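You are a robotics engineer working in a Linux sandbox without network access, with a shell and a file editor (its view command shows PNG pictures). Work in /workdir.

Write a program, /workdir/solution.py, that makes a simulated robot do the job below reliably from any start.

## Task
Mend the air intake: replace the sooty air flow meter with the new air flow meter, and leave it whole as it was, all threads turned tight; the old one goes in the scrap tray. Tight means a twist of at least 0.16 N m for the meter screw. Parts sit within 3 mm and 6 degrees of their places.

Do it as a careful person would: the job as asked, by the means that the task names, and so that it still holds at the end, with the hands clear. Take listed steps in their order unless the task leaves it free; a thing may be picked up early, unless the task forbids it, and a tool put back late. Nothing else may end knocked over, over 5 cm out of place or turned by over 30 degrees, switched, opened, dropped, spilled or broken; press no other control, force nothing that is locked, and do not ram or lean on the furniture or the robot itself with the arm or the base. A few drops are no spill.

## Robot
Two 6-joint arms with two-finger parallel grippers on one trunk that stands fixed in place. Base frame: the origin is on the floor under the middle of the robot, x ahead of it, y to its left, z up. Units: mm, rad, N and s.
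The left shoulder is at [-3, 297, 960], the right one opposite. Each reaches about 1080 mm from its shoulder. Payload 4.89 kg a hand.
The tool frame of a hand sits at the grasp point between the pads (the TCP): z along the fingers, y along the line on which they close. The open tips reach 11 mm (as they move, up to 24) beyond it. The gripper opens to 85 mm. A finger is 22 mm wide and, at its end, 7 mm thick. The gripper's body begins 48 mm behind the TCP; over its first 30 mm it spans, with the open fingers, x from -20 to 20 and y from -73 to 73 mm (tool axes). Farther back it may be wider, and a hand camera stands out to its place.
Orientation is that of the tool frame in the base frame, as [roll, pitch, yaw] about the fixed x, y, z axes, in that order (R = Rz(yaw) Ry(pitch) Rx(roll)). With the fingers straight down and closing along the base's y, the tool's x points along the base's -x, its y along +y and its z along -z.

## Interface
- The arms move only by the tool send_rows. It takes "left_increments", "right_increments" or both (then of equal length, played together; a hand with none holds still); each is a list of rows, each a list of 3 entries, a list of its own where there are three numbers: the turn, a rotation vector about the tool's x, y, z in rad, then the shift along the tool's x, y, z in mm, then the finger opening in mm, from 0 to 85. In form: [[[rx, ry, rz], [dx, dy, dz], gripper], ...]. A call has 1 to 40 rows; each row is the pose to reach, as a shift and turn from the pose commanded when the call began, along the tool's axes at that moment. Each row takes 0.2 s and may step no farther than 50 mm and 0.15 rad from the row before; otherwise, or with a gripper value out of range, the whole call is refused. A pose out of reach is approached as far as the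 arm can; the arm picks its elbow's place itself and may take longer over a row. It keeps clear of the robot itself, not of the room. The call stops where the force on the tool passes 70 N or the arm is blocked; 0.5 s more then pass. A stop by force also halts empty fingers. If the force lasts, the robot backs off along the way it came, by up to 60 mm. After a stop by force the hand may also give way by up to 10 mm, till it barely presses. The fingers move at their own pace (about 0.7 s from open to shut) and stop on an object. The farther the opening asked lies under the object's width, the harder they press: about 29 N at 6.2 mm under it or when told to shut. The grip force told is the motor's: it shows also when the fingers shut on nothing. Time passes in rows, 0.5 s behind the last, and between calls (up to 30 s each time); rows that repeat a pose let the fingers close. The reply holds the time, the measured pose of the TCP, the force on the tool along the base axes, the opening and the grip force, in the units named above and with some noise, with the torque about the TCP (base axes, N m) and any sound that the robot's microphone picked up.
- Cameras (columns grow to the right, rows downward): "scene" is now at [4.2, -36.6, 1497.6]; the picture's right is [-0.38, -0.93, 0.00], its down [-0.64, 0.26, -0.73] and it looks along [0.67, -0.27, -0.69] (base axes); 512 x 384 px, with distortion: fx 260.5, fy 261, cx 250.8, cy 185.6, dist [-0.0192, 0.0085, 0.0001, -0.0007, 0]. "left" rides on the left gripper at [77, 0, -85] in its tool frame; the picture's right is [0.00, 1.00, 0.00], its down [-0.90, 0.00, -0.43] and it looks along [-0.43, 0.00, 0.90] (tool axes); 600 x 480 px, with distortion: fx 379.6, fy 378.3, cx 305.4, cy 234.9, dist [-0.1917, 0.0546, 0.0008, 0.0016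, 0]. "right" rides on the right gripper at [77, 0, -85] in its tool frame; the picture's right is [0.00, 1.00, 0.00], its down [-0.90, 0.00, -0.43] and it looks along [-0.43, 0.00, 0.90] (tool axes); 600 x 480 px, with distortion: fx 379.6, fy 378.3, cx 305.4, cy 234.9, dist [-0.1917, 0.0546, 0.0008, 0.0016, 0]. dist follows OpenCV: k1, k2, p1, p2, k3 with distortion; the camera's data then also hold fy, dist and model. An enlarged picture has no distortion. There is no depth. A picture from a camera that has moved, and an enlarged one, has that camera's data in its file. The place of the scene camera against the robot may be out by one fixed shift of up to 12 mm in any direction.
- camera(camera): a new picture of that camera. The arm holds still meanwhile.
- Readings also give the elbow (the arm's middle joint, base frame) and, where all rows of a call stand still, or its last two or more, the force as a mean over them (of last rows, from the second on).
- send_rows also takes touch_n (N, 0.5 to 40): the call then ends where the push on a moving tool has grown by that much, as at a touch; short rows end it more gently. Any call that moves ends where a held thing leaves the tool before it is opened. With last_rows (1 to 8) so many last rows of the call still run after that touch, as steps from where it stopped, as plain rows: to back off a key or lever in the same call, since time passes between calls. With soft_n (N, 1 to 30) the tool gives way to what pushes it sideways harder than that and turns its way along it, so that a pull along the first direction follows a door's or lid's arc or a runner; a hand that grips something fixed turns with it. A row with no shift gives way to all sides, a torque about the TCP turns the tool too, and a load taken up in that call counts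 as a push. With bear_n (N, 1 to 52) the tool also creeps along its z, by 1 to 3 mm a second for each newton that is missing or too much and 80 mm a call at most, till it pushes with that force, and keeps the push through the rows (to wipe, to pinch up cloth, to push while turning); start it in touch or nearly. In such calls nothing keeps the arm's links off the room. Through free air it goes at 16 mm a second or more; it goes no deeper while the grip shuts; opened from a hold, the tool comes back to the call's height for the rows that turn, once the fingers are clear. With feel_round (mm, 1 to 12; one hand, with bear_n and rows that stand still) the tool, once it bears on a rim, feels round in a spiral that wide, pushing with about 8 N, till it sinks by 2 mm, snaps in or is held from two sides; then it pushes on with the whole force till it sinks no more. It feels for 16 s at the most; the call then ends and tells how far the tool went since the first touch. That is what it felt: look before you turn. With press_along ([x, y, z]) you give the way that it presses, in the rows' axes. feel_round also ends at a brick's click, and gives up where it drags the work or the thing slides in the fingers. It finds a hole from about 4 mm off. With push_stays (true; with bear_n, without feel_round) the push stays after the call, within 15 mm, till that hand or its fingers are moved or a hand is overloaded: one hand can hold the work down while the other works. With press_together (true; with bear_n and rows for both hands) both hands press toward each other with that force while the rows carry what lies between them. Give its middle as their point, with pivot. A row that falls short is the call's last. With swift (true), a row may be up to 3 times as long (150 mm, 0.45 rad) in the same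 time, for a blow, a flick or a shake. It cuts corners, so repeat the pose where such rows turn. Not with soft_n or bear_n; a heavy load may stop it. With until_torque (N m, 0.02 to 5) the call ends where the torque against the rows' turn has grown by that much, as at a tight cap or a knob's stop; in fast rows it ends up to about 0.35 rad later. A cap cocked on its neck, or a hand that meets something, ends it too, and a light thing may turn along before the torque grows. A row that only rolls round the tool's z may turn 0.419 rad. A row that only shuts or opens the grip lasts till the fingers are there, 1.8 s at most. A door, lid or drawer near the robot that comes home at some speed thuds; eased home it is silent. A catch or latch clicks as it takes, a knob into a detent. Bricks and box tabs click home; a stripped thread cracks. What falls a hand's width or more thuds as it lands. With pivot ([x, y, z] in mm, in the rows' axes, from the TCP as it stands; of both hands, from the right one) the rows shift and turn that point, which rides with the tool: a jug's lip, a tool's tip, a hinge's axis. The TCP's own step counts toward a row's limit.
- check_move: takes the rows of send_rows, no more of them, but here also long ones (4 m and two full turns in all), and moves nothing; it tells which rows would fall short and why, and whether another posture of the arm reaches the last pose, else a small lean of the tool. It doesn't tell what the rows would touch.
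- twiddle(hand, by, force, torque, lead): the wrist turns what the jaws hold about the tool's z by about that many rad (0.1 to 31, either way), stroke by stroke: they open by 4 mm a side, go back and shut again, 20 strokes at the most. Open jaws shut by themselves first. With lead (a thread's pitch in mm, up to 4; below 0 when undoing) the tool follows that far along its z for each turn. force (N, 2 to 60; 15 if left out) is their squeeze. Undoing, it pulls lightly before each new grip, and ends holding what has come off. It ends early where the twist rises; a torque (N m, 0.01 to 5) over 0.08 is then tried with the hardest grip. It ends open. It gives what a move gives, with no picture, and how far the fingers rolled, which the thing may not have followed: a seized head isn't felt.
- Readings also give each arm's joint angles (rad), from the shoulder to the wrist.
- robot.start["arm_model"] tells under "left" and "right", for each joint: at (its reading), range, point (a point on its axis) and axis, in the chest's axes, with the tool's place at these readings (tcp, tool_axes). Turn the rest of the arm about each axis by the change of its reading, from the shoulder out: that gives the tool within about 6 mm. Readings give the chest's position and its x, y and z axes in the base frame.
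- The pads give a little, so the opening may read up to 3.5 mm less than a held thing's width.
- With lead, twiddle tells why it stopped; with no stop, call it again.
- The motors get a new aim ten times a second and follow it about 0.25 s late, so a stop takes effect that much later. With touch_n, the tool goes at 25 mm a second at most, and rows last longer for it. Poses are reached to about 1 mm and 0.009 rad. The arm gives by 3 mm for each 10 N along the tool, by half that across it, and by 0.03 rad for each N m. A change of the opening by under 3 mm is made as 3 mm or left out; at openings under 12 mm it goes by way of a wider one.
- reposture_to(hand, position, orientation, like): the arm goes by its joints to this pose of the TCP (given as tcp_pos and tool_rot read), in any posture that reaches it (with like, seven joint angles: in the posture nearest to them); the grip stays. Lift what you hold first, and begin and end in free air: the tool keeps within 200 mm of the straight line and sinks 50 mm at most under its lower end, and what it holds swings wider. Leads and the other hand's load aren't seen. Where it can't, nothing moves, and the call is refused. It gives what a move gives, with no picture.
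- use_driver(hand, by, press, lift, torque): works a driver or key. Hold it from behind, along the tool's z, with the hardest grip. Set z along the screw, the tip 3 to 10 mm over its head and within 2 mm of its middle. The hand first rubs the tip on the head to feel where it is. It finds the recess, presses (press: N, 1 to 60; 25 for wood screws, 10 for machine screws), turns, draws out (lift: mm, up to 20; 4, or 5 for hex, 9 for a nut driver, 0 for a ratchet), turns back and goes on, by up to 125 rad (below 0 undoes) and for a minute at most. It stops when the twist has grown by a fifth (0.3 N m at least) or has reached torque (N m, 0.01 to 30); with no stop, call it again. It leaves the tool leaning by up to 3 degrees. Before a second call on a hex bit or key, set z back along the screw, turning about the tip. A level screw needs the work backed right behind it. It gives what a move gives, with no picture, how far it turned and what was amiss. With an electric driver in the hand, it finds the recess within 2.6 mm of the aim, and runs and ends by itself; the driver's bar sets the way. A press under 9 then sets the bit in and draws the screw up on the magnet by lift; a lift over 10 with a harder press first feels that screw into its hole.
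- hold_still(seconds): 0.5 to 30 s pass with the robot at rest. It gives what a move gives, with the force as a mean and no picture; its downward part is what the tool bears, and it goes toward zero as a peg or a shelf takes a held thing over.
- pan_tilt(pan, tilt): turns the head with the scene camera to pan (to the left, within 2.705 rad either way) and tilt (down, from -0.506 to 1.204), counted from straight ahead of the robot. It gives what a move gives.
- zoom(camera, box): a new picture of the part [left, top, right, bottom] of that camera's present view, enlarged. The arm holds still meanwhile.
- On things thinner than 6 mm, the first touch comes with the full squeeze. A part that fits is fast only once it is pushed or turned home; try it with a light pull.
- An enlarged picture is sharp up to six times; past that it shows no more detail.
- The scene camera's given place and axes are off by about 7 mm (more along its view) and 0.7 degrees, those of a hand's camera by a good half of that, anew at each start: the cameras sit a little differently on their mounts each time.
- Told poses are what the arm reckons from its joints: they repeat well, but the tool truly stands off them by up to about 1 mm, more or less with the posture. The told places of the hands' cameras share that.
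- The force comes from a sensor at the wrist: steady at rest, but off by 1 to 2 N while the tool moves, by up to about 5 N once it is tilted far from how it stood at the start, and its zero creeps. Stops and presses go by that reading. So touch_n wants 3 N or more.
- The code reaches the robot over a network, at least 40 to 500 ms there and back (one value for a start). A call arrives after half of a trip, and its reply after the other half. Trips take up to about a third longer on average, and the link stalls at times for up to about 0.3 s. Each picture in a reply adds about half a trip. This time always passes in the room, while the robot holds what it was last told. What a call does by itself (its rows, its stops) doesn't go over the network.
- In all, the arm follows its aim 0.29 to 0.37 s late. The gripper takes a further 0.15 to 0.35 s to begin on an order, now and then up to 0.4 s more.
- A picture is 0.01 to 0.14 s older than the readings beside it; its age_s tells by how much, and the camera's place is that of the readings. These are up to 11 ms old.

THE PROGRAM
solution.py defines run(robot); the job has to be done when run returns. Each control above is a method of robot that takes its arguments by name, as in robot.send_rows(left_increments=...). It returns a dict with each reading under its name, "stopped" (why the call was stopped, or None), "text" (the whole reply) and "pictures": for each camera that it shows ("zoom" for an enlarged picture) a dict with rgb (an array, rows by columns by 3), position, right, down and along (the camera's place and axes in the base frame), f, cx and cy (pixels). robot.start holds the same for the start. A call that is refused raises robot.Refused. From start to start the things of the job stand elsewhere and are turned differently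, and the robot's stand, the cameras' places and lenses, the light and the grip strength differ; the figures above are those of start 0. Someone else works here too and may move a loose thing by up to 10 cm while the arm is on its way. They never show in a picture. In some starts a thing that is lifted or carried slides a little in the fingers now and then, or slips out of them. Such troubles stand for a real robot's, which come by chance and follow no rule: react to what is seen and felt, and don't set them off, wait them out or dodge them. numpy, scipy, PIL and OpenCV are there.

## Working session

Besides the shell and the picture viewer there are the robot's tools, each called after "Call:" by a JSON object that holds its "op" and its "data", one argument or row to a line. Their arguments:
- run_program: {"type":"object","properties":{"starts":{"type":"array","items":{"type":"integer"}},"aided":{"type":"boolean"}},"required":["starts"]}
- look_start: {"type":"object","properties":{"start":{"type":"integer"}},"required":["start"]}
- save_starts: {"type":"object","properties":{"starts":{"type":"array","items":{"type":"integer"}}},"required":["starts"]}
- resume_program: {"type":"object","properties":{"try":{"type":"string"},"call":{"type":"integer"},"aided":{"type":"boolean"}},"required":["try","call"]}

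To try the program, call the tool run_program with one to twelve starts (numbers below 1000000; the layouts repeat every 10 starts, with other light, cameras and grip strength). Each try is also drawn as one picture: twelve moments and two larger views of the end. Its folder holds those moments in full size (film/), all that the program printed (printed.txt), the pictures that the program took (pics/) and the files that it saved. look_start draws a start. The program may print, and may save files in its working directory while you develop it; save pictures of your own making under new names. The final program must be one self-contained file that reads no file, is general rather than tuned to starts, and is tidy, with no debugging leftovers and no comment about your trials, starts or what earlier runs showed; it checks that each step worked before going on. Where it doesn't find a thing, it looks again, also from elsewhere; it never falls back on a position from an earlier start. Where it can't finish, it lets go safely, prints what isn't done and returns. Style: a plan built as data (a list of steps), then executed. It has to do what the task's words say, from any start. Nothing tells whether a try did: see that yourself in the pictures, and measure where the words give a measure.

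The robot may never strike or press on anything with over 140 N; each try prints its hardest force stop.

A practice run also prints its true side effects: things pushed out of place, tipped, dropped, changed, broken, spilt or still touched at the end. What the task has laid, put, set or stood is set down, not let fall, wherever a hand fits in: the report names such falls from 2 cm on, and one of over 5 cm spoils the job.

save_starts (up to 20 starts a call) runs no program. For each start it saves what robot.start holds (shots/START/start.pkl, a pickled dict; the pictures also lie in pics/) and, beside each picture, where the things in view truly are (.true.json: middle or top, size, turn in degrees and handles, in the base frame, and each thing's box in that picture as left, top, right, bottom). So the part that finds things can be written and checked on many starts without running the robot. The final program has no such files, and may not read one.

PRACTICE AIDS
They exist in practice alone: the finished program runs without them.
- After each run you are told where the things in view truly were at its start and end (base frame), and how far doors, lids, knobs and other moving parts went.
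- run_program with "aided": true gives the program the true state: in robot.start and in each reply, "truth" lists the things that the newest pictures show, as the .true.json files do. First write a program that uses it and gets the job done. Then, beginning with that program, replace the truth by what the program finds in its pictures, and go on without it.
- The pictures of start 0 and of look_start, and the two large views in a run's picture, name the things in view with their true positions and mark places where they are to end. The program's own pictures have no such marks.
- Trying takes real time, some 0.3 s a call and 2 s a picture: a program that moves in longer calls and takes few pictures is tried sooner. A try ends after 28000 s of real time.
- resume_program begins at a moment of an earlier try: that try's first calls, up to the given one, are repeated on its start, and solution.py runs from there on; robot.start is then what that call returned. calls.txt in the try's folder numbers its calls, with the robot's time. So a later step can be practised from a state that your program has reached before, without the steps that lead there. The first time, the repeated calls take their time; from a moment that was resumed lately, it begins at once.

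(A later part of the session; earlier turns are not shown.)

Call:
{"op": "run_program", "data": {
  "starts": [80,81,82,83,84,85,86,87,88,89]
}}

```text
start 80: the program ran to its end; ended at 313 s after 190 calls; force stops 0; side effects: none; picture: runs/043_start80/film.png
truly, at the start (base frame, mm): new air flow meter middle [630.0, -183.0, 777.0], turned 97.0 degrees; meter screw middle [799.0, -248.0, 837.0], turned -45.0 degrees; meter screw middle [822.0, -294.0, 837.0], turned -45.0 degrees; sooty air flow meter middle [816.0, -265.0, 822.0], turned -45.0 degrees; scrap tray top [926.0, -513.0, 744.0], turned -47.0 degrees; meter stand middle [615.0, -119.0, 765.0], turned -34.0 degrees; leaflet middle [929.0, -25.0, 873.0], turned -29.0 degrees
truly, at the end (base frame, mm): new air flow meter middle [591.0, -152.0, 777.0], turned 120.0 degrees; meter screw middle [799.0, -248.0, 837.0], turned -45.0 degrees; sooty air flow meter middle [816.0, -265.0, 822.0], turned -45.0 degrees; scrap tray top [926.0, -513.0, 744.0], turned -47.0 degrees; green screwdriver middle [508.0, 64.0, 803.0], turned 62.0 degrees; meter stand middle [615.0, -119.0, 765.0], turned -34.0 degrees; leaflet middle [929.0, -25.0, 873.0], turned -29.0 degrees
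 the driver
[ 111  167.7] recover [] -> None  
[ 120  184.7] find_loose [driver] -> P([507.89  63.49 866.81] y122.4 t179.9)  cpu 2.7
[ 120  184.7]      shares [0.86, 0.86, 0.71, 0.47, 0.47, 0.47]
[ 120  184.7] choose_grasp RAISED the hand cannot get at the driver
fetch the driver: the hand cannot get at the driver
[ 121  189.2] recover [] -> None  
[ 130  203.1] find_loose [driver] -> P([507.95  63.58 866.75] y122.7 t179.9)  cpu 2.3
[ 130  203.1]      shares [0.86, 0.86, 0.68, 0.47, 0.45, 0.47]
[ 130  203.1] choose_grasp RAISED the hand cannot get at the driver
fetch the driver: the hand cannot get at the driver
[ 131  207.2] recover [] -> None  
[ 140  221.1] find_loose [driver] -> P([507.94  63.53 866.65] y122.5 t179.9)  cpu 2.7
[ 140  221.1]      shares [0.86, 0.86, 0.7, 0.47, 0.44, 0.47]
[ 140  221.1] choose_grasp RAISED the hand cannot get at the driver
fetch the driver: the hand cannot get at the driver
[ 141  225.7] recover [] -> None  
[ 150  239.2] find_loose [driver] -> P([507.68  63.61 866.7 ] y122.2 t179.8)  cpu 2.9
[ 150  239.2]      shares [0.85, 0.85, 0.71, 0.47, 0.46, 0.48]
[ 150  239.2] choose_grasp RAISED the hand cannot get at the driver
fetch the driver: the hand cannot get at the driver
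[ 151  244.0] recover [] -> None  
[ 160  257.9] find_loose [driver] -> P([507.71  63.52 866.85] y121.9 t179.8)  cpu 2.6
[ 160  257.9]      shares [0.85, 0.86, 0.71, 0.48, 0.45, 0.48]
[ 160  257.9] choose_grasp RAISED the hand cannot get at the driver
fetch the driver: the hand cannot get at the driver
[ 161  262.4] recover [] -> None  
[ 170  276.3] find_loose [driver] -> P([507.74  63.54 866.69] y122.0 t179.8)  cpu 2.2
[ 170  276.3]      shares [0.86, 0.86, 0.71, 0.46, 0.46, 0.46]
[ 170  276.3] choose_grasp RAISED the hand cannot get at the driver
fetch the driver: the hand cannot get at the driver
[ 171  280.4] recover [] -> None  
[ 180  294.3] find_loose [driver] -> P([507.69  63.66 866.8 ] y122.5 t179.8)  cpu 2.5
[ 180  294.3]      shares [0.85, 0.85, 0.71, 0.48, 0.39, 0.48]
[ 180  294.3] choose_grasp RAISED the hand cannot get at the driver
fetch the driver: the hand cannot get at the driver
[ 181  298.6] recover [] -> None  
[ 190  312.6] find_loose [driver] -> P([507.74  63.56 866.66] y122.5 t179.9)  cpu 2.7
[ 190  312.6]      shares [0.88, 0.88, 0.69, 0.47, 0.46, 0.46]
[ 190  312.6] choose_grasp RAISED the hand cannot get at the driver
fetch the driver: the hand cannot get at the driver
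[ 190  312.6] FAILED fetch the driver
[ 190  312.6] end

start 81: the program ran to its end; ended at 963 s after 513 calls; force stops 0; side effects: none; picture: runs/043_start81/film.png
truly, at the start (base frame, mm): new air flow meter middle [713.0, -68.0, 776.0], turned -2.0 degrees; meter screw middle [822.0, -294.0, 837.0], turned -45.0 degrees; sooty air flow meter middle [816.0, -265.0, 822.0], turned -45.0 degrees; scrap tray top [931.0, -511.0, 744.0], turned -71.0 degrees; meter stand middle [663.0, -60.0, 765.0], turned -20.0 degrees
truly, at the end (base frame, mm): new air flow meter middle [816.0, -265.0, 822.0], turned -45.0 degrees; meter screw middle [799.0, -248.0, 837.0], turned -134.0 degrees; meter screw middle [822.0, -294.0, 838.0], turned -121.0 degrees; sooty air flow meter middle [933.0, -510.0, 758.0], turned 30.0 degrees; scrap tray top [931.0, -511.0, 744.0], turned -71.0 degrees
([70.28 -1.01 93.23] y-141.6 t136.6)  
[ 473  898.1]   feel [P([511.26 123.82 922.2 ] y-150.4 t136.6), 6.00, 5.00] -> 0.20 r p=[512.  124.1 922.4] f=[-0.8 -1.4 -2.4] m=[ 0.26 -0.21  0.06] w=30.8 q5=0.16 
[ 474  899.6]   grip [0.00] -> 5.50 l p=[522.9 138.4 845.7] f=[ 6.5  1.4 -0.5] m=[-0.27  0.14 -0.46] w=5.5 q5=-1.92 
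[ 475  901.3]     grip [44.80] -> 45.60 r p=[511.1 124.5 922. ] f=[-0.6 -1.  -1.6] m=[ 0.19 -0.19  0.02] w=45.6 q5=0.16 
[ 476  903.0]   let_go [] -> None  
[ 476  903.0] pass_driver [G(w27.0 z[ 0.42 -0.   -0.91] y[0. 1. 0.])] -> None  
[ 480  907.9] find_standing [rack] -> P([1049.16 -335.24  741.18] y-49.0 t0.0)  
[ 486  918.6] find_near [driver] -> P([522.38 134.12 806.27] y-6.8 t1.2)  
[ 486  918.6]      shares [0.86]
[ 486  918.6] choose_grasp  -> G(w27.0 z[ 0.42 -0.   -0.91] y[0. 1. 0.])  cpu 1.5
[ 489  922.2]   still_there [driver] -> True  
[ 489  922.2]        shares [0.89]
[ 490  925.3]   feel [P([516.9  132.65 911.42] y172.7 t154.5), 6.00, 5.00] -> -0.35 r p=[517.  132.  911.1] f=[-0.3 -0.1 -0.7] m=[ 0.03 -0.09 -0.02] w=41.5 q5=0.87 
[ 491  926.9]   grip [0.00] -> 26.80 r p=[517.1 132.  911. ] f=[ 0.   0.1 -0.6] m=[0.17 0.02 0.04] w=26.8 q5=0.87 
[ 491  926.9] take [driver, G(w27.0 z[ 0.42 -0.   -0.91] y[0. 1. 0.])] -> None  
[ 492  928.3] grip [40.00] -> 40.00 l p=[521.9 138.1 845.4] f=[ 3.4  1.9 -1.5] m=[-0.38  0.17 -0.49] w=40.0 q5=-1.92 
[ 493  932.5] feel [P([516.97 132.37 996.26] y172.8 t154.6), 15.00, 5.00] -> 0.26 r p=[517.1 132.3 996. ] f=[-0.2  0.3 -1.4] m=[-0.02 -0.05 -0.04] w=26.8 q5=0.87 
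[ 494  932.5] see_handle [] -> P([39.85 -0.06 97.08] y-179.9 t155.3)  
[ 494  932.5] place_for_load  -> P([1049.16 -335.24  746.18] y11.6 t0.0)  
[ 497  938.6] still_stands [rack] -> True  
[ 498  938.6] see_handle [] -> P([39.46  0.22 97.61] y-179.9 t155.7)  
[ 501  947.2]      stop: stopped in row 32 (right hand): the force on the tool changed by as much as was asked; the commanded pose now lies on the row's line, as far along as the tool g
[ 501  947.2] feel [P([1044.95 -336.1   843.08] y-168.4 t155.0), 5.00, 2.50] -> 8.32 r p=[1044.6 -336.5  851.4] f=[ 0.  -0.8 -0.3] m=[ 0.13 -0.16  0.04] w=26.8 q5=-0.26 
[ 502  948.5]   grip [40.80] -> 40.80 r p=[1044.5 -336.5  851.3] f=[-0.5 -1.2 -0.8] m=[ 0.18 -0.11  0.06] w=40.8 q5=-0.26 
[ 503  950.3] let_go [] -> None  
[ 509  955.8] find_near [driver] -> P([1049.3  -334.67  745.68] y12.6 t0.5)  
[ 509  955.8]      shares [0.78]
[ 509  955.8] ==== 16 take the hands clear
[ 513  963.0] end

start 82: the program ran to its end; ended at 1059 s after 818 calls; force stops 0; side effects: none; picture: runs/043_start82/film.png
truly, at the start (base frame, mm): new air flow meter middle [893.0, 50.0, 755.0], turned -134.0 degrees; meter screw middle [870.0, -177.0, 837.0], turned -45.0 degrees; sooty air flow meter middle [887.0, -195.0, 822.0], turned -45.0 degrees; scrap tray top [966.0, -405.0, 744.0], turned -33.0 degrees; meter stand middle [772.0, 24.0, 765.0], turned -38.0 degrees
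truly, at the end (base frame, mm): new air flow meter middle [887.0, -194.0, 822.0], turned -45.0 degrees; meter screw middle [870.0, -177.0, 838.0], turned 77.0 degrees; meter screw middle [893.0, -223.0, 838.0], turned 165.0 degrees; sooty air flow meter middle [967.0, -405.0, 758.0], turned 60.0 degrees; scrap tray top [966.0, -405.0, 744.0], turned -33.0 degrees
   check_move False P([578.48 227.85 983.74] y167.4 t129.7) right hand would fall short: row 9, 10, 11 (row 9: the arm would meet the other arm; short by 20.0 mm and 0.175 rad; no clear posture reaches the last pose from here; it does with the tool turned by [0.157, -0.035, 0.209] rad about the base axes)
[ 788 1005.6]   check_move False P([578.48 227.85 983.74] y167.4 t129.7) right hand would fall short: row 9, 10, 11 (row 9: the arm would meet the other arm; short by 12.0 mm and 0.105 rad; no clear posture reaches the last pose from here; it does with the tool turned by [0.157, -0.035, 0.209] rad about the base axes)
[ 791 1015.1] find_near [driver] -> P([641.44 211.94 805.57] y45.7 t0.5)  cpu 2.8
[ 791 1015.1]      shares [0.8]
[ 791 1015.1] choose_grasp  -> G(w27.0 z[ 0.5  -0.   -0.87] y[0. 1. 0.])  cpu 1.1
[ 794 1018.0]   still_there [driver] -> True  
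[ 794 1018.0]        shares [0.88]
[ 795 1021.4]   feel [P([637.23 209.02 912.3 ] y-134.0 t150.1), 6.00, 5.00] -> -0.48 r p=[636.9 209.  911.6] f=[-1.1  0.1  0.2] m=[-0.01 -0.08 -0.05] w=40.9 q5=-0.13 
[ 796 1022.8]   grip [0.00] -> 26.80 r p=[637.  208.8 911.7] f=[-0.6  0.   0.5] m=[-0.2  -0.2  -0.06] w=26.8 q5=-0.14 
[ 796 1022.8] take [driver, G(w27.0 z[ 0.5  -0.   -0.87] y[0. 1. 0.])] -> None  
[ 797 1024.4] grip [40.00] -> 40.10 l p=[637.1 218.1 844.8] f=[ 1.5  2.  -3.1] m=[-0.36 -0.13 -0.26] w=40.1 q5=-0.58 
[ 798 1028.6] feel [P([637.11 208.96 997.02] y-134.0 t150.2), 15.00, 5.00] -> 0.12 r p=[637.2 209.1 996.9] f=[-1.   0.  -0.6] m=[ 0.01 -0.08 -0.06] w=26.8 q5=-0.14 
[ 799 1028.6] see_handle [] -> P([45.97  0.74 96.42] y179.9 t151.6)  
[ 799 1028.6] place_for_load  -> P([1067.17 -260.82  745.96] y15.8 t0.0)  
[ 802 1034.0] still_stands [rack] -> True  
[ 803 1034.0] see_handle [] -> P([45.07  0.89 97.34] y180.0 t152.4)  
[ 806 1042.5]      stop: stopped in row 31 (right hand): the force on the tool changed by as much as was asked; the commanded pose now lies on the row's line, as far along as the tool g
[ 806 1042.5] feel [P([1062.07 -262.39  844.65] y-164.0 t151.6), 5.00, 2.50] -> 8.66 r p=[1062.2 -261.6  853.3] f=[-0.1  0.2  1.8] m=[ 0.    0.02 -0.01] w=26.8 q5=-0.25 
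[ 807 1044.3]   grip [40.80] -> 40.90 r p=[1062.2 -261.6  853.2] f=[-0.7  0.2  0.9] m=[ 0.    0.01 -0.01] w=40.9 q5=-0.25 
[ 808 1046.1] let_go [] -> None  
[ 814 1051.9] find_near [driver] -> P([1066.27 -260.9   745.54] y16.6 t0.2)  
[ 814 1051.9]      shares [0.82]
[ 814 1051.9] ==== 16 take the hands clear
[ 818 1058.8] end

start 83: the program ran to its end; ended at 1150 s after 541 calls; force stops 0; side effects: none; picture: runs/043_start83/film.png
truly, at the start (base frame, mm): new air flow meter middle [646.0, -178.0, 757.0], turned -123.0 degrees; meter screw middle [834.0, -212.0, 837.0], turned -45.0 degrees; sooty air flow meter middle [851.0, -230.0, 822.0], turned -45.0 degrees; scrap tray top [923.0, -430.0, 744.0], turned -59.0 degrees; meter stand middle [653.0, -57.0, 765.0], turned -34.0 degrees; scrap tray middle [923.0, -430.0, 752.0], turned -59.0 degrees
truly, at the end (base frame, mm): new air flow meter middle [852.0, -230.0, 822.0], turned -45.0 degrees; meter screw middle [834.0, -212.0, 838.0], turned -128.0 degrees; meter screw middle [858.0, -258.0, 838.0], turned 152.0 degrees; sooty air flow meter middle [922.0, -430.0, 758.0], turned 30.0 degrees; scrap tray top [923.0, -430.0, 744.0], turned -59.0 degrees
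  
[ 501 1074.0]   feel [P([472.54  98.83 913.8 ] y-120.2 t161.5), 6.00, 5.00] -> 0.21 r p=[473.4  99.  914. ] f=[-0.4 -1.2  0.5] m=[ 0.13 -0.05  0.02] w=27.0 q5=-0.38 
[ 502 1075.7]   grip [0.00] -> 6.10 l p=[474.1 109.5 844.6] f=[-1.3 -0.7 -0.9] m=[-0.07  0.17  0.18] w=6.1 q5=-1.81 
[ 503 1077.4]     grip [41.00] -> 40.70 r p=[473.2  99.  914. ] f=[ 0.2 -0.8  0.7] m=[0.1  0.   0.03] w=40.7 q5=-0.38 
[ 504 1079.4]   let_go [] -> None  
[ 504 1079.4] pass_driver [G(w27.0 z[ 0.29  0.5  -0.82] y[-0.87  0.5   0.  ])] -> None  
[ 508 1085.0] find_standing [rack] -> P([1040.2  -313.05  740.75] y-45.3 t0.0)  
[ 514 1097.0] find_near [driver] -> P([474.68 100.26 806.02] y2.5 t1.5)  
[ 514 1097.0]      shares [0.66]
[ 514 1097.0] choose_grasp  -> G(w27.0 z[ 0.29  0.5  -0.82] y[-0.87  0.5   0.  ])  cpu 1.6
[ 517 1103.2]   still_there [driver] -> True  
[ 517 1103.2]        shares [0.76]
[ 518 1106.8]   feel [P([472.23  97.62 913.95] y-117.2 t146.4), 6.00, 5.00] -> -0.51 r p=[472.5  98.1 913.7] f=[-1.1 -0.9  0.6] m=[ 0.08 -0.15 -0.04] w=40.7 q5=-0.42 
[ 519 1108.6]   grip [0.00] -> 27.40 r p=[472.2  98.2 913.7] f=[-2.6 -0.8  0.9] m=[ 0.13 -0.15 -0.03] w=27.4 q5=-0.42 
[ 519 1108.6] take [driver, G(w27.0 z[ 0.29  0.5  -0.82] y[-0.87  0.5   0.  ])] -> None  
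[ 520 1110.2] grip [40.00] -> 39.90 l p=[474.3 109.5 844.5] f=[-1.5 -0.8 -1.8] m=[-0.14 -0.1   0.18] w=39.9 q5=-1.81 
[ 521 1114.6] feel [P([472.27  97.86 998.84] y-117.3 t146.5), 15.00, 5.00] -> -0.06 r p=[472.3  97.9 998.9] f=[-0.8 -1.5  0. ] m=[ 0.14 -0.11 -0.02] w=27.4 q5=-0.42 
[ 522 1114.6] see_handle [] -> P([56.8   0.28 92.41] y-115.5 t145.6)  
[ 522 1114.6] place_for_load  -> P([1040.2  -313.05  745.75] y-45.0 t0.0)  
[ 525 1121.5] still_stands [rack] -> True  
[ 526 1121.5] see_handle [] -> P([56.36 -0.16 92.4 ] y-115.5 t145.8)  
[ 529 1131.1]      stop: stopped in row 32 (right hand): the force on the tool changed by as much as was asked; the commanded pose now lies on the row's line, as far along as the tool g
[ 529 1131.1] feel [P([1034.88 -314.48  845.33] y-165.0 t145.0), 5.00, 2.50] -> 8.88 r p=[1035.8 -314.1  854.2] f=[-0.1  0.3  1.8] m=[-0.03 -0.05 -0.02] w=27.4 q5=-0.28 
[ 530 1132.6]   grip [41.40] -> 41.00 r p=[1035.7 -314.1  854.2] f=[-0.3  0.3  0.7] m=[-0.03 -0.03 -0.02] w=41.0 q5=-0.28 
[ 531 1134.6] let_go [] -> None  
[ 537 1141.1] find_near [driver] -> P([1042.24 -313.79  746.58] y-46.6 t0.9)  
[ 537 1141.1]      shares [0.86]
[ 537 1141.1] ==== 16 take the hands clear
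[ 541 1149.3] end

start 84: the program ran to its end; ended at 1562 s after 820 calls; force stops 0; side effects: meter driver is still touched; picture: runs/043_start84/film.png
truly, at the start (base frame, mm): new air flow meter middle [706.0, -135.0, 757.0], turned 83.0 degrees; meter screw middle [834.0, -212.0, 837.0], turned -45.0 degrees; meter screw middle [858.0, -258.0, 837.0], turned -45.0 degrees; sooty air flow meter middle [851.0, -230.0, 822.0], turned -45.0 degrees; scrap tray top [954.0, -499.0, 744.0], turned -49.0 degrees; meter stand middle [661.0, -74.0, 765.0], turned -45.0 degrees; leaflet middle [947.0, 55.0, 873.0], turned -46.0 degrees
truly, at the end (base frame, mm): new air flow meter middle [852.0, -230.0, 822.0], turned -45.0 degrees; meter screw middle [834.0, -212.0, 838.0], turned 67.0 degrees; sooty air flow meter middle [954.0, -497.0, 758.0], turned 30.0 degrees; green screwdriver middle [481.0, 86.0, 952.0], turned -179.0 degrees; meter stand middle [661.0, -74.0, 765.0], turned -45.0 degrees
.06 -0.18] w=40.0 q5=-1.72 
[ 791 1512.9] feel [P([478.85  82.98 994.78] y-120.1 t155.0), 15.00, 5.00] -> -0.22 r p=[478.7  83.3 995. ] f=[ 1.9 -0.4  0.5] m=[0.02 0.24 0.08] w=26.8 q5=-0.41 
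[ 792 1512.9] see_handle [] -> P([40.51  0.33 97.4 ] y-117.5 t154.9)  
[ 792 1512.9] place_for_load  -> P([1045.67 -320.98  745.27] y-20.4 t0.0)  
stand the driver in its rack: the right arm finds no way to [1042. -324.  940.]
[ 793 1515.6] recover [] -> None  
[ 793 1515.6] choose_grasp  -> G(w27.0 z[ 0.42 -0.   -0.91] y[0. 1. 0.])  
[ 793 1515.6]   place_for_load  -> P([481.27  85.96 805.27] y0.0 t0.0)  
[ 796 1517.5]   see_handle [] -> P([40.2   0.77 97.48] y-117.5 t155.1)  
[ 799 1523.0]   feel [P([478.95  81.95 910.2 ] y-120.0 t155.0), 6.00, 5.00] -> 0.01 r p=[479.5  82.  910.2] f=[ 2.1 -0.6  1. ] m=[0.05 0.29 0.1 ] w=26.8 q5=-0.41 
[ 800 1524.7]   grip [0.00] -> 5.50 l p=[481.1  93.3 844.8] f=[ 2.1  0.9 -1.9] m=[-0.31  0.13 -0.25] w=5.5 q5=-1.72 
[ 801 1526.5]     grip [40.80] -> 41.20 r p=[479.4  81.9 910. ] f=[ 1.9 -0.5  2. ] m=[0.02 0.26 0.1 ] w=41.2 q5=-0.42 
[ 802 1528.4]   let_go [] -> None  
[ 802 1528.4] pass_driver [G(w27.0 z[ 0.42 -0.   -0.91] y[0. 1. 0.])] -> None  
[ 806 1533.6] find_standing [rack] -> P([1046.04 -320.78  740.27] y-19.1 t0.0)  
[ 812 1545.2] find_near [driver] -> P([481.44  86.39 804.77] y-0.0 t0.3)  
[ 812 1545.2]      shares [0.83]
[ 812 1545.2] choose_grasp  -> G(w27.0 z[ 0.21  0.37 -0.91] y[-0.87  0.5   0.  ])  cpu 1.2
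[ 815 1550.5]   still_there [driver] -> True  
[ 815 1550.5]        shares [0.83]
[ 816 1553.9]   feel [P([478.7   82.39 909.96] y-119.9 t154.8), 6.00, 5.00] -> -0.42 r p=[478.8  82.6 909.6] f=[1.7 0.  2.6] m=[-0.1   0.26  0.1 ] w=41.2 q5=-0.41 
[ 817 1555.8]   grip [0.00] -> 26.80 r p=[478.9  82.5 909.7] f=[ 2.1 -0.3  2.6] m=[-0.08  0.23  0.11] w=26.8 q5=-0.41 
[ 817 1555.8] take [driver, G(w27.0 z[ 0.21  0.37 -0.91] y[-0.87  0.5   0.  ])] -> None  
[ 818 1557.6] grip [40.00] -> 40.00 l p=[480.9  93.3 845.7] f=[ 1.6  1.1 -2.2] m=[-0.32  0.07 -0.18] w=40.0 q5=-1.72 
[ 819 1561.9] feel [P([478.77  82.46 994.83] y-119.9 t154.7), 15.00, 5.00] -> 0.43 r p=[478.8  82.6 994.4] f=[ 1.9 -1.   0.6] m=[0.11 0.24 0.11] w=26.8 q5=-0.41 
[ 820 1561.9] see_handle [] -> P([40.67  0.65 97.13] y-117.5 t155.0)  
[ 820 1561.9] place_for_load  -> P([1046.04 -320.78  745.27] y-20.4 t0.0)  
stand the driver in its rack: the right arm finds no way to [1043. -323.  940.]
[ 820 1561.9] FAILED stand the driver in its rack
[ 820 1561.9] end

start 85: the program ran to its end; ended at 1442 s after 648 calls; force stops 0; side effects: none; picture: runs/043_start85/film.png
truly, at the start (base frame, mm): new air flow meter middle [517.0, -116.0, 757.0], turned -26.0 degrees; meter screw middle [799.0, -248.0, 837.0], turned -45.0 degrees; sooty air flow meter middle [816.0, -265.0, 822.0], turned -45.0 degrees; scrap tray top [902.0, -478.0, 744.0], turned -45.0 degrees; meter stand middle [626.0, -110.0, 765.0], turned -45.0 degrees
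truly, at the end (base frame, mm): new air flow meter middle [816.0, -265.0, 822.0], turned -45.0 degrees; meter screw middle [799.0, -248.0, 838.0], turned 158.0 degrees; meter screw middle [822.0, -294.0, 838.0], turned 158.0 degrees; sooty air flow meter middle [903.0, -478.0, 758.0], turned 60.0 degrees; scrap tray top [902.0, -478.0, 744.0], turned -45.0 degrees
90.2 t105.0)  
[ 608 1361.6]   feel [P([432.63  42.28 912.29] y-150.0 t105.0), 6.00, 5.00] -> 0.02 r p=[432.7  41.6 912.3] f=[-2.8  5.  -4.9] m=[ 0.15 -0.65 -0.78] w=30.8 q5=0.07 
[ 609 1363.5]   grip [0.00] -> 5.60 l p=[445.8  57.4 845.3] f=[1.  0.2 0.6] m=[-0.05  0.03 -0.1 ] w=5.6 q5=-1.51 
[ 610 1365.2]     grip [44.80] -> 45.20 r p=[433.3  41.8 912.8] f=[-2.1  4.8 -4.2] m=[ 0.17 -0.63 -0.69] w=45.2 q5=0.06 
[ 611 1367.3]   let_go [] -> None  
[ 611 1367.3] pass_driver [G(w27.0 z[ 0.13  0.22 -0.97] y[-0.87  0.5   0.  ])] -> None  
[ 615 1373.2] find_standing [rack] -> P([1009.76 -366.89  740.57] y-27.4 t0.0)  
[ 621 1386.5] find_near [driver] -> P([446.35  48.88 806.03] y-56.3 t0.1)  
[ 621 1386.5]      shares [0.78]
[ 621 1386.5] choose_grasp  -> G(w27.0 z[ 0.13  0.22 -0.97] y[-0.87  0.5   0.  ])  
[ 624 1390.5]   still_there [driver] -> True  
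[ 624 1390.5]        shares [0.88]
[ 625 1394.6]   feel [P([443.53  48.91 907.63] y-176.3 t165.0), 6.00, 5.00] -> 0.13 r p=[443.3  48.7 907.7] f=[-1.4  1.4 -0.2] m=[-0.17 -0.15 -0.04] w=41.1 q5=0.65 
[ 626 1396.2]   grip [0.00] -> 26.90 r p=[443.3  48.8 907.6] f=[-0.9  1.3  0.7] m=[-0.12 -0.05 -0.04] w=26.9 q5=0.65 
[ 626 1396.2] take [driver, G(w27.0 z[ 0.13  0.22 -0.97] y[-0.87  0.5   0.  ])] -> None  
[ 627 1398.0] grip [40.00] -> 40.00 l p=[445.9  57.4 845.2] f=[ 1.9  0.4 -0.1] m=[-0.03  0.05 -0.16] w=40.0 q5=-1.51 
[ 628 1402.4] feel [P([443.43  48.84 992.63] y-176.3 t164.9), 15.00, 5.00] -> 0.43 r p=[443.   49.  992.2] f=[-1.4  2.1 -1.8] m=[-0.26 -0.21 -0.1 ] w=26.9 q5=0.65 
[ 629 1402.4] see_handle [] -> P([23.52  0.14 98.51] y-119.0 t164.9)  
[ 629 1402.4] place_for_load  -> P([1009.76 -366.89  745.57] y-27.3 t0.0)  
[ 632 1410.0] still_stands [rack] -> True  
[ 633 1410.0] see_handle [] -> P([24.08  0.29 98.49] y-119.1 t164.6)  
[ 636 1420.4]      stop: stopped in row 32 (right hand): the force on the tool changed by as much as was asked; the commanded pose now lies on the row's line, as far along as the tool g
[ 636 1420.4] feel [P([1007.26 -368.5   839.25] y-147.3 t165.0), 5.00, 2.50] -> 7.56 r p=[1007.7 -368.5  846.8] f=[-0.8  1.8  1.1] m=[-0.25 -0.09 -0.05] w=26.9 q5=-0.68 
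[ 637 1422.1]   grip [40.90] -> 40.80 r p=[1007.7 -368.5  846.9] f=[-1.2  1.4  0.4] m=[-0.2  -0.12 -0.05] w=40.8 q5=-0.68 
[ 638 1424.2] let_go [] -> None  
[ 644 1432.4] find_near [driver] -> P([1009.91 -366.94  745.32] y-27.8 t0.2)  
[ 644 1432.4]      shares [0.86]
[ 644 1432.4] ==== 16 take the hands clear
[ 648 1441.5] end

start 86: the program ran to its end; ended at 1042 s after 563 calls; force stops 0; side effects: meter old was dropped, not set down; picture: runs/043_start86/film.png
truly, at the start (base frame, mm): new air flow meter middle [571.0, -18.0, 757.0], turned -1.0 degrees; meter screw middle [799.0, -248.0, 837.0], turned -45.0 degrees; meter screw middle [822.0, -294.0, 837.0], turned -45.0 degrees; sooty air flow meter middle [816.0, -265.0, 822.0], turned -45.0 degrees; scrap tray top [985.0, -486.0, 744.0], turned -10.0 degrees; meter stand middle [626.0, -110.0, 765.0], turned -45.0 degrees; leaflet middle [911.0, 22.0, 873.0], turned -35.0 degrees
truly, at the end (base frame, mm): new air flow meter middle [816.0, -265.0, 822.0], turned -45.0 degrees; meter screw middle [799.0, -248.0, 838.0], turned -174.0 degrees; meter screw middle [822.0, -294.0, 838.0], turned -158.0 degrees; sooty air flow meter middle [1020.0, -511.0, 761.0], turned -166.0 degrees; scrap tray top [987.0, -487.0, 744.0], turned -10.0 degrees
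 [] -> P([ 1.99  0.18 97.46] y0.2 t178.7)  
[ 523  978.6]   feel [P([444.68  50.27 904.06] y-180.0 t178.4), 6.00, 5.00] -> -0.36 r p=[444.7  50.1 903.7] f=[ 0.8 -0.4 -1.8] m=[0.06 0.09 0.01] w=26.8 q5=0.67 
[ 524  980.2]   grip [0.00] -> 6.00 l p=[446.   57.1 846. ] f=[-0.6  0.3 -0.9] m=[-0.28 -0.47  0.07] w=6.0 q5=-1.52 
[ 525  981.6]     grip [40.80] -> 40.40 r p=[444.4  50.3 903.8] f=[ 0.8 -1.1 -0.2] m=[0.14 0.1  0.  ] w=40.4 q5=0.67 
[ 526  983.4]   let_go [] -> None  
[ 526  983.4] pass_driver [G(w27.0 z[ 0.42 -0.   -0.91] y[0. 1. 0.])] -> None  
[ 530  987.9] find_standing [rack] -> P([1045.7  -294.99  741.61] y-44.1 t0.0)  
[ 536  998.4] find_near [driver] -> P([445.84  49.78 806.09] y175.2 t0.4)  
[ 536  998.4]      shares [0.77]
[ 536  998.4] choose_grasp  -> G(w27.0 z[ 0.42 -0.   -0.91] y[0. 1. 0.])  cpu 1.3
[ 539 1001.7]   still_there [driver] -> True  
[ 539 1001.7]        shares [0.74]
[ 540 1005.0]   feel [P([450.03  50.08 911.3 ] y-4.9 t155.2), 6.00, 5.00] -> -0.12 r p=[450.4  50.  911. ] f=[ 0.  -1.1  0.2] m=[ 0.16 -0.03 -0.07] w=40.4 q5=-2.55 
[ 541 1006.3]   grip [0.00] -> 28.10 r p=[450.4  49.9 911.2] f=[-0.1 -1.2  0.5] m=[ 0.12 -0.02 -0.08] w=28.1 q5=-2.55 
[ 541 1006.3] take [driver, G(w27.0 z[ 0.42 -0.   -0.91] y[0. 1. 0.])] -> None  
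[ 542 1007.7] grip [40.00] -> 40.00 l p=[446.   57.  845.9] f=[-0.4  0.7 -0.4] m=[-0.13 -0.07  0.08] w=40.0 q5=-1.52 
[ 543 1011.9] feel [P([450.19  50.02 996.22] y-4.9 t155.1), 15.00, 5.00] -> 0.42 r p=[449.9  49.8 995.8] f=[ 0.5 -1.  -0.3] m=[ 0.17  0.03 -0.07] w=28.1 q5=-2.55 
[ 544 1011.9] see_handle [] -> P([41.67  0.01 96.03] y179.9 t153.8)  
[ 544 1011.9] place_for_load  -> P([1045.7  -294.99  746.61] y16.2 t0.0)  
[ 547 1017.5] still_stands [rack] -> True  
[ 548 1017.5] see_handle [] -> P([40.07 -0.28 97.61] y179.9 t155.1)  
[ 551 1026.0]      stop: stopped in row 32 (right hand): the force on the tool changed by as much as was asked; the commanded pose now lies on the row's line, as far along as the tool g
[ 551 1026.0] feel [P([1041.05 -296.35  843.51] y-163.8 t155.0), 5.00, 2.50] -> 8.09 r p=[1040.9 -296.7  851.6] f=[ 1.4 -0.2  0. ] m=[0.   0.04 0.06] w=28.1 q5=-0.30 
[ 552 1027.3]   grip [42.10] -> 41.60 r p=[1040.8 -296.7  851.5] f=[ 1.   0.  -0.3] m=[-0.02  0.09  0.04] w=41.6 q5=-0.30 
[ 553 1029.1] let_go [] -> None  
[ 559 1034.7] find_near [driver] -> P([1045.41 -295.19  746.14] y21.0 t0.3)  
[ 559 1034.7]      shares [0.84]
[ 559 1034.7] ==== 16 take the hands clear
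[ 563 1041.9] end

start 87: the program ran to its end; ended at 979 s after 511 calls; force stops 0; side effects: none; picture: runs/043_start87/film.png
truly, at the start (base frame, mm): new air flow meter middle [667.0, -105.0, 757.0], turned -103.0 degrees; meter screw middle [893.0, -223.0, 837.0], turned -45.0 degrees; sooty air flow meter middle [887.0, -195.0, 822.0], turned -45.0 degrees; scrap tray top [973.0, -417.0, 744.0], turned -37.0 degrees; meter stand middle [726.0, -33.0, 765.0], turned -72.0 degrees
truly, at the end (base frame, mm): new air flow meter middle [887.0, -194.0, 822.0], turned -45.0 degrees; meter screw middle [893.0, -223.0, 838.0], turned -130.0 degrees; sooty air flow meter middle [974.0, -416.0, 758.0], turned 60.0 degrees; scrap tray top [973.0, -417.0, 744.0], turned -37.0 degrees
526.21 163.58 996.74] y138.2 t144.0) right hand would fall short: row 10, 11 (row 10: the arm would meet the other arm; short by 44.0 mm and 0.227 rad; no clear posture reaches the last pose from here; it does with the tool turned by [0.017, 0.244, -0.105] rad about the base axes)
[ 478  911.6]   check_move False P([526.21 163.58 996.74] y138.2 t144.0) right hand would fall short: row 12, 13 (row 12: the arm would meet the other arm; short by 39.0 mm and 0.192 rad; no clear posture reaches the last pose from here; it does with the tool turned by [0.017, 0.244, -0.105] rad about the base axes)
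[ 484  928.1] find_near [driver] -> P([557.58 135.52 805.9 ] y31.0 t0.4)  cpu 1.4
[ 484  928.1]      shares [0.83]
[ 484  928.1] choose_grasp  -> G(w30.5 z[ 0.61  0.35 -0.71] y[-0.5   0.87  0.  ])  cpu 6.0
[ 487  937.4]   still_there [driver] -> True  
[ 487  937.4]        shares [0.8]
[ 488  941.0]   feel [P([551.8  126.69 917.89] y-118.6 t135.2), 6.00, 5.00] -> 0.02 r p=[551.2 127.  917.9] f=[-0.1 -0.9  1. ] m=[-0.01 -0.06  0.1 ] w=44.4 q5=-0.40 
[ 489  942.5]   grip [0.00] -> 30.80 r p=[551.4 126.8 918. ] f=[ 0.5 -1.4  0.9] m=[ 0.02 -0.09  0.12] w=30.8 q5=-0.40 
[ 489  942.5] take [driver, G(w30.5 z[ 0.61  0.35 -0.71] y[-0.5   0.87  0.  ])] -> None  
[ 490  944.0] grip [40.00] -> 40.00 l p=[551.8 144.  843.9] f=[ 0.5  0.3 -2.4] m=[-0.32 -0.12 -0.07] w=40.0 q5=-0.80 
[ 491  948.2] feel [P([ 551.55  126.79 1002.92] y-118.6 t135.2), 15.00, 5.00] -> 0.42 r p=[ 551.8  126.8 1002.5] f=[ 0.3 -0.8 -0.8] m=[ 0.07 -0.06  0.12] w=30.8 q5=-0.40 
[ 492  948.2] see_handle [] -> P([70.2   0.18 88.17] y-141.2 t136.1)  
[ 492  948.2] place_for_load  -> P([1107.36 -209.39  745.35] y-14.9 t0.0)  
[ 495  954.1] still_stands [rack] -> True  
[ 496  954.1] see_handle [] -> P([70.08  0.57 89.12] y-141.4 t136.5)  
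[ 499  963.6]      stop: stopped in row 32 (right hand): the force on the tool changed by as much as was asked; the commanded pose now lies on the row's line, as far along as the tool g
[ 499  963.6] feel [P([1097.15 -211.93  850.24] y-164.5 t136.5), 5.00, 2.50] -> 7.66 r p=[1097.6 -211.9  857.9] f=[ 2.2  0.  -0.1] m=[-0.01 -0.01  0.1 ] w=30.8 q5=-0.17 
[ 500  965.0]   grip [44.80] -> 44.40 r p=[1097.6 -211.9  857.9] f=[ 1.5 -0.1 -0.3] m=[-0.01  0.    0.09] w=44.4 q5=-0.17 
[ 501  967.0] let_go [] -> None  
[ 507  971.1] find_near [driver] -> P([1106.84 -209.78  745.23] y-15.7 t0.0)  
[ 507  971.1]      shares [0.94]
[ 507  971.1] ==== 16 take the hands clear
[ 511  979.2] end

start 88: the program ran to its end; ended at 310 s after 217 calls; force stops 0; side effects: none; picture: runs/043_start88/film.png
truly, at the start (base frame, mm): new air flow meter middle [627.0, 10.0, 776.0], turned 152.0 degrees; meter screw middle [799.0, -248.0, 837.0], turned -45.0 degrees; sooty air flow meter middle [816.0, -265.0, 822.0], turned -45.0 degrees; scrap tray top [1005.0, -469.0, 744.0], turned -43.0 degrees; meter stand middle [655.0, -33.0, 765.0], turned -50.0 degrees
truly, at the end (base frame, mm): new air flow meter middle [624.0, -59.0, 777.0], turned 120.0 degrees; meter screw middle [799.0, -248.0, 837.0], turned -45.0 degrees; sooty air flow meter middle [816.0, -265.0, 822.0], turned -45.0 degrees; green screwdriver middle [882.0, 42.0, 754.0], turned -161.0 degrees; meter stand middle [655.0, -33.0, 765.0], turned -50.0 degrees; leaflet middle [1123.0, -62.0, 873.0], turned -43.0 degrees; tool stand middle [995.0, -264.0, 770.0], turned -40.0 degrees
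 -> None  
[ 147  223.7] find_loose [driver] -> P([861.71 101.94 753.86] y-162.0 t90.3)  cpu 2.4
[ 147  223.7]      shares [0.74, 0.75, 0.54, 0.39, 0.39, 0.38]
[ 147  223.7] choose_grasp RAISED the hand cannot get at the driver
undo the first screw: the hand cannot get at the driver
[ 148  228.5] recover [] -> None  
[ 157  235.6] find_loose [driver] -> P([861.72 101.96 754.03] y-162.2 t90.4)  cpu 2.4
[ 157  235.6]      shares [0.71, 0.71, 0.51, 0.43, 0.42, 0.4]
[ 157  235.6] choose_grasp RAISED the hand cannot get at the driver
undo the first screw: the hand cannot get at the driver
[ 158  240.4] recover [] -> None  
[ 167  248.4] find_loose [driver] -> P([861.26 101.71 754.22] y-162.1 t90.5)  cpu 2.3
[ 167  248.4]      shares [0.75, 0.75, 0.55, 0.42, 0.43, 0.38]
[ 167  248.4] choose_grasp RAISED the hand cannot get at the driver
undo the first screw: the hand cannot get at the driver
[ 168  253.0] recover [] -> None  
[ 177  261.1] find_loose [driver] -> P([861.51 101.77 753.97] y-161.9 t90.4)  cpu 2.3
[ 177  261.1]      shares [0.68, 0.69, 0.52, 0.44, 0.45, 0.44]
[ 177  261.1] choose_grasp RAISED the hand cannot get at the driver
undo the first screw: the hand cannot get at the driver
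[ 178  265.9] recover [] -> None  
[ 187  273.4] find_loose [driver] -> P([861.55 101.82 754.16] y-162.0 t90.4)  cpu 2.4
[ 187  273.4]      shares [0.74, 0.74, 0.53, 0.42, 0.42, 0.36]
[ 187  273.4] choose_grasp RAISED the hand cannot get at the driver
undo the first screw: the hand cannot get at the driver
[ 188  278.2] recover [] -> None  
[ 197  285.6] find_loose [driver] -> P([861.51 101.81 754.06] y-161.9 t90.4)  cpu 2.3
[ 197  285.6]      shares [0.68, 0.68, 0.58, 0.45, 0.45, 0.41]
[ 197  285.6] choose_grasp RAISED the hand cannot get at the driver
undo the first screw: the hand cannot get at the driver
[ 198  290.2] recover [] -> None  
[ 207  297.4] find_loose [driver] -> P([861.7  102.05 753.83] y-162.2 t90.5)  cpu 2.4
[ 207  297.4]      shares [0.76, 0.76, 0.56, 0.41, 0.42, 0.37]
[ 207  297.4] choose_grasp RAISED the hand cannot get at the driver
undo the first screw: the hand cannot get at the driver
[ 208  302.2] recover [] -> None  
[ 217  309.5] find_loose [driver] -> P([861.65 101.81 753.95] y-162.0 t90.4)  cpu 2.6
[ 217  309.5]      shares [0.68, 0.68, 0.52, 0.44, 0.44, 0.43]
[ 217  309.5] choose_grasp RAISED the hand cannot get at the driver
undo the first screw: the hand cannot get at the driver
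[ 217  309.5] FAILED undo the first screw
[ 217  309.5] end

start 89: the program ran to its end; ended at 928 s after 466 calls; force stops 0; side effects: none; picture: runs/043_start89/film.png
truly, at the start (base frame, mm): new air flow meter middle [609.0, -209.0, 757.0], turned -41.0 degrees; meter screw middle [799.0, -248.0, 837.0], turned -45.0 degrees; meter screw middle [822.0, -294.0, 837.0], turned -45.0 degrees; sooty air flow meter middle [816.0, -265.0, 822.0], turned -45.0 degrees; scrap tray top [906.0, -483.0, 744.0], turned -63.0 degrees; meter stand middle [626.0, -110.0, 765.0], turned -45.0 degrees
truly, at the end (base frame, mm): new air flow meter middle [816.0, -265.0, 822.0], turned -45.0 degrees; meter screw middle [799.0, -248.0, 838.0], turned -145.0 degrees; meter screw middle [822.0, -294.0, 838.0], turned -162.0 degrees; sooty air flow meter middle [906.0, -483.0, 758.0], turned 30.0 degrees; scrap tray top [906.0, -483.0, 744.0], turned -63.0 degrees
 -> P([ 1.39 -0.81 98.23] y60.0 t179.2)  
[ 426  856.6]   feel [P([445.83  50.8  904.69] y-120.0 t179.4), 6.00, 5.00] -> -0.19 r p=[446.1  51.1 904.5] f=[-1.4 -0.3 -1. ] m=[ 0.03 -0.24  0.03] w=26.7 q5=-0.39 
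[ 427  858.4]   grip [0.00] -> 5.50 l p=[446.1  57.2 845.9] f=[ 4.5 -1.8 -0.1] m=[ 0.14  0.07 -0.27] w=5.5 q5=-1.52 
[ 428  859.7]     grip [40.70] -> 41.20 r p=[446.1  51.  904.5] f=[-1.3 -0.6 -0.3] m=[ 0.09 -0.22  0.03] w=41.2 q5=-0.38 
[ 429  861.5]   let_go [] -> None  
[ 429  861.5] pass_driver [G(w27.0 z[ 0.42 -0.   -0.91] y[0. 1. 0.])] -> None  
[ 433  866.5] find_standing [rack] -> P([1053.86 -336.76  741.14] y-5.5 t0.0)  
[ 439  877.3] find_near [driver] -> P([446.22  51.08 806.93] y177.5 t0.4)  
[ 439  877.3]      shares [0.83]
[ 439  877.3] choose_grasp  -> G(w27.0 z[ 0.42 -0.   -0.91] y[0. 1. 0.])  cpu 1.5
[ 442  886.2]   still_there [driver] -> True  
[ 442  886.2]        shares [0.76]
[ 443  889.4]   feel [P([449.89  50.69 912.17] y-2.4 t155.4), 6.00, 5.00] -> -0.32 r p=[449.7  50.8 911.9] f=[0.1 0.3 0. ] m=[0.   0.   0.03] w=41.2 q5=-2.58 
[ 444  891.0]   grip [0.00] -> 27.30 r p=[449.7  50.8 912. ] f=[ 0.1 -0.4  0.3] m=[ 0.06 -0.03  0.03] w=27.3 q5=-2.58 
[ 444  891.0] take [driver, G(w27.0 z[ 0.42 -0.   -0.91] y[0. 1. 0.])] -> None  
[ 445  892.5] grip [40.00] -> 40.00 l p=[445.6  57.3 845.8] f=[ 2.  -0.6  0.1] m=[ 0.05  0.08 -0.3 ] w=40.0 q5=-1.52 
[ 446  896.7] feel [P([449.81  50.74 997.07] y-2.4 t155.4), 15.00, 5.00] -> 0.07 r p=[449.8  50.3 997. ] f=[-0.4 -0.1 -1.2] m=[ 0.04 -0.04 -0.01] w=27.3 q5=-2.58 
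[ 447  896.7] see_handle [] -> P([41.68  0.14 97.08] y179.9 t154.4)  
[ 447  896.7] place_for_load  -> P([1053.86 -336.76  746.14] y-7.8 t0.0)  
[ 450  903.5] still_stands [rack] -> True  
[ 451  903.5] see_handle [] -> P([39.99 -0.69 97.4 ] y-179.8 t155.4)  
[ 454  912.0]      stop: stopped in row 32 (right hand): the force on the tool changed by as much as was asked; the commanded pose now lies on the row's line, as far along as the tool g
[ 454  912.0] feel [P([1049.63 -336.19  843.08] y172.2 t155.0), 5.00, 2.50] -> 8.62 r p=[1049.9 -336.2  851.7] f=[-2.1 -0.9  0.4] m=[ 0.09 -0.37  0.11] w=27.3 q5=0.08 
[ 455  913.4]   grip [41.30] -> 40.90 r p=[1049.9 -336.2  851.8] f=[-2.2 -0.9 -0.1] m=[ 0.08 -0.34  0.1 ] w=40.9 q5=0.08 
[ 456  915.2] let_go [] -> None  
[ 462  920.3] find_near [driver] -> P([1054.91 -336.57  745.77] y-7.2 t0.4)  
[ 462  920.3]      shares [0.86]
[ 462  920.3] ==== 16 take the hands clear
[ 466  927.5] end
```

```bash
cd /workdir/dev; for r in ../runs/043*; do echo == $r; grep -v "^\[" $r/printed.txt | grep -v "^\.\.\." | uniq -c | head -12; done; grep -n "==== 6" -A 22 ../runs/043_start80/printed.txt | cut -c1-200
```

```text
== ../runs/043_start80
      1 fetch the driver: the driver slipped out of the fingers
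      9 fetch the driver: the hand cannot get at the driver
      1 
== ../runs/043_start81
      1 stand the driver in its rack: the driver slipped out of the fingers
      1 
== ../runs/043_start82
      1 undo the first screw: the driver has shifted in the fingers
      1 stand the driver in its rack: the right arm finds no way to [1063. -263.  944.]
      1 stand the driver in its rack: the right arm finds no way to [1062. -262.  943.]
      1 
== ../runs/043_start83
      1 stand the driver in its rack: the right arm finds no way to [1037. -314.  920.]
      1 
== ../runs/043_start84
      1 stand the new meter in the meter stand: the hand cannot get at the new meter
      1 stand the new meter in the meter stand: the new meter slipped out of the fingers
      1 stand the new meter in the meter stand: the hand cannot get at the new meter
      1 stand the driver in its rack: the driver slipped out of the fingers
      1 stand the driver in its rack: the right arm finds no way to [1042. -324.  940.]
      1 stand the driver in its rack: the right arm finds no way to [1042. -324.  941.]
      1 stand the driver in its rack: the right arm finds no way to [1042. -324.  940.]
      1 stand the driver in its rack: the right arm finds no way to [1043. -324.  940.]
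      1 stand the driver in its rack: the right arm finds no way to [1043. -323.  940.]
      1 stand the driver in its rack: the right arm finds no way to [1042. -324.  940.]
      1 stand the driver in its rack: the right arm finds no way to [1043. -324.  940.]
      1 stand the driver in its rack: the right arm finds no way to [1042. -324.  940.]
== ../runs/043_start85
      2 undo the first screw: the driver slipped out of the fingers
      1 drive the first screw tight: the driver does not turn the screw down
      1 stand the driver in its rack: the driver slipped out of the fingers
      1 
== ../runs/043_start86
      1 undo the first screw: the driver slipped out of the fingers
      1 lay the old meter in the scrap tray: the old meter slipped out of the fingers
      1 lay the old meter in the scrap tray: the hand can neither take nor push the old meter
      1 
== ../runs/043_start87
      1 
== ../runs/043_start88
      1 undo the first screw: the driver slipped out of the fingers
      9 undo the first screw: the hand cannot get at the driver
      1 
== ../runs/043_start89
      1 
31:[  74  107.4] ==== 6 fetch the driver
32-[  83  116.3] find_loose [driver] -> P([1033.53 -398.37  745.41] y-26.3 t0.0)  cpu 2.6
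33-[  83  116.3]      shares [0.86, 0.87, 0.87, 0.47, 0.46, 0.46]
34-[  83  116.3] choose_grasp  -> G(w27.0 z[ 0.34 -0.   -0.94] y[0. 1. 0.])  
35-[  86  122.3]   still_there [driver] -> True  
36-[  86  122.3]        shares [0.97]
37-[  87  125.4]   feel [P([1030.32 -396.73  848.83] y153.7 t160.0), 6.00, 5.00] -> -0.80 r p=[1030.4 -396.7  848. ] f=[2.  1.9 2.2] m=[-0.22  0.37 -0.12] w=42.0 q5=0.35 
38-[  88  127.5]   grip [0.00] -> 26.80 r p=[1030.4 -396.7  848.1] f=[2.  1.4 2.5] m=[-0.18  0.38 -0.11] w=26.8 q5=0.35 
39-[  88  127.5] take [driver, G(w27.0 z[ 0.34 -0.   -0.94] y[0. 1. 0.])] -> None  
40-[  89  131.7] feel [P([1030.35 -396.72  933.49] y153.7 t160.0), 15.00, 5.00] -> -0.01 r p=[1030.7 -397.   933.5] f=[2.7 1.2 1.1] m=[-0.14  0.44 -0.11] w=26.8 q5=0.35 
41-[  90  131.7] see_handle [] -> P([32.03  0.37 97.68] y-179.9 t159.9)  
42-[  90  131.7]   place_for_load  -> P([425.05  31.01 805.28] y60.0 t0.0)  
43-[  92  138.0]      stop: stopped in row 26 (right hand): the held thing left the tool; the commanded pose is now the measured one
44-[  92  138.0] pass_driver RAISED the driver slipped out of the fingers
45-fetch the driver: the driver slipped out of the fingers
46-[  94  141.4]   grip [14.00] -> 14.10 r p=[ 434.9   18.8 1000.9] f=[ 1.  -0.1 -0.4] m=[0.04 0.13 0.07] w=14.1 q5=-0.43 
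47-[  94  141.4] recover [] -> None  
48-[ 106  155.8] find_loose [driver] -> P([507.86  63.46 866.58] y122.2 t179.9)  cpu 2.7
49-[ 106  155.8]      shares [0.61, 0.55, 0.86, 0.4, 0.46, 0.34]
50-[ 110  165.7] choose_grasp RAISED the hand cannot get at the driver
51-fetch the driver: the hand cannot get at the driver
52-[ 111  167.7] recover [] -> None  
53-[ 120  184.7] find_loose [driver] -> P([507.89  63.49 866.81] y122.4 t179.9)  cpu 2.7
```

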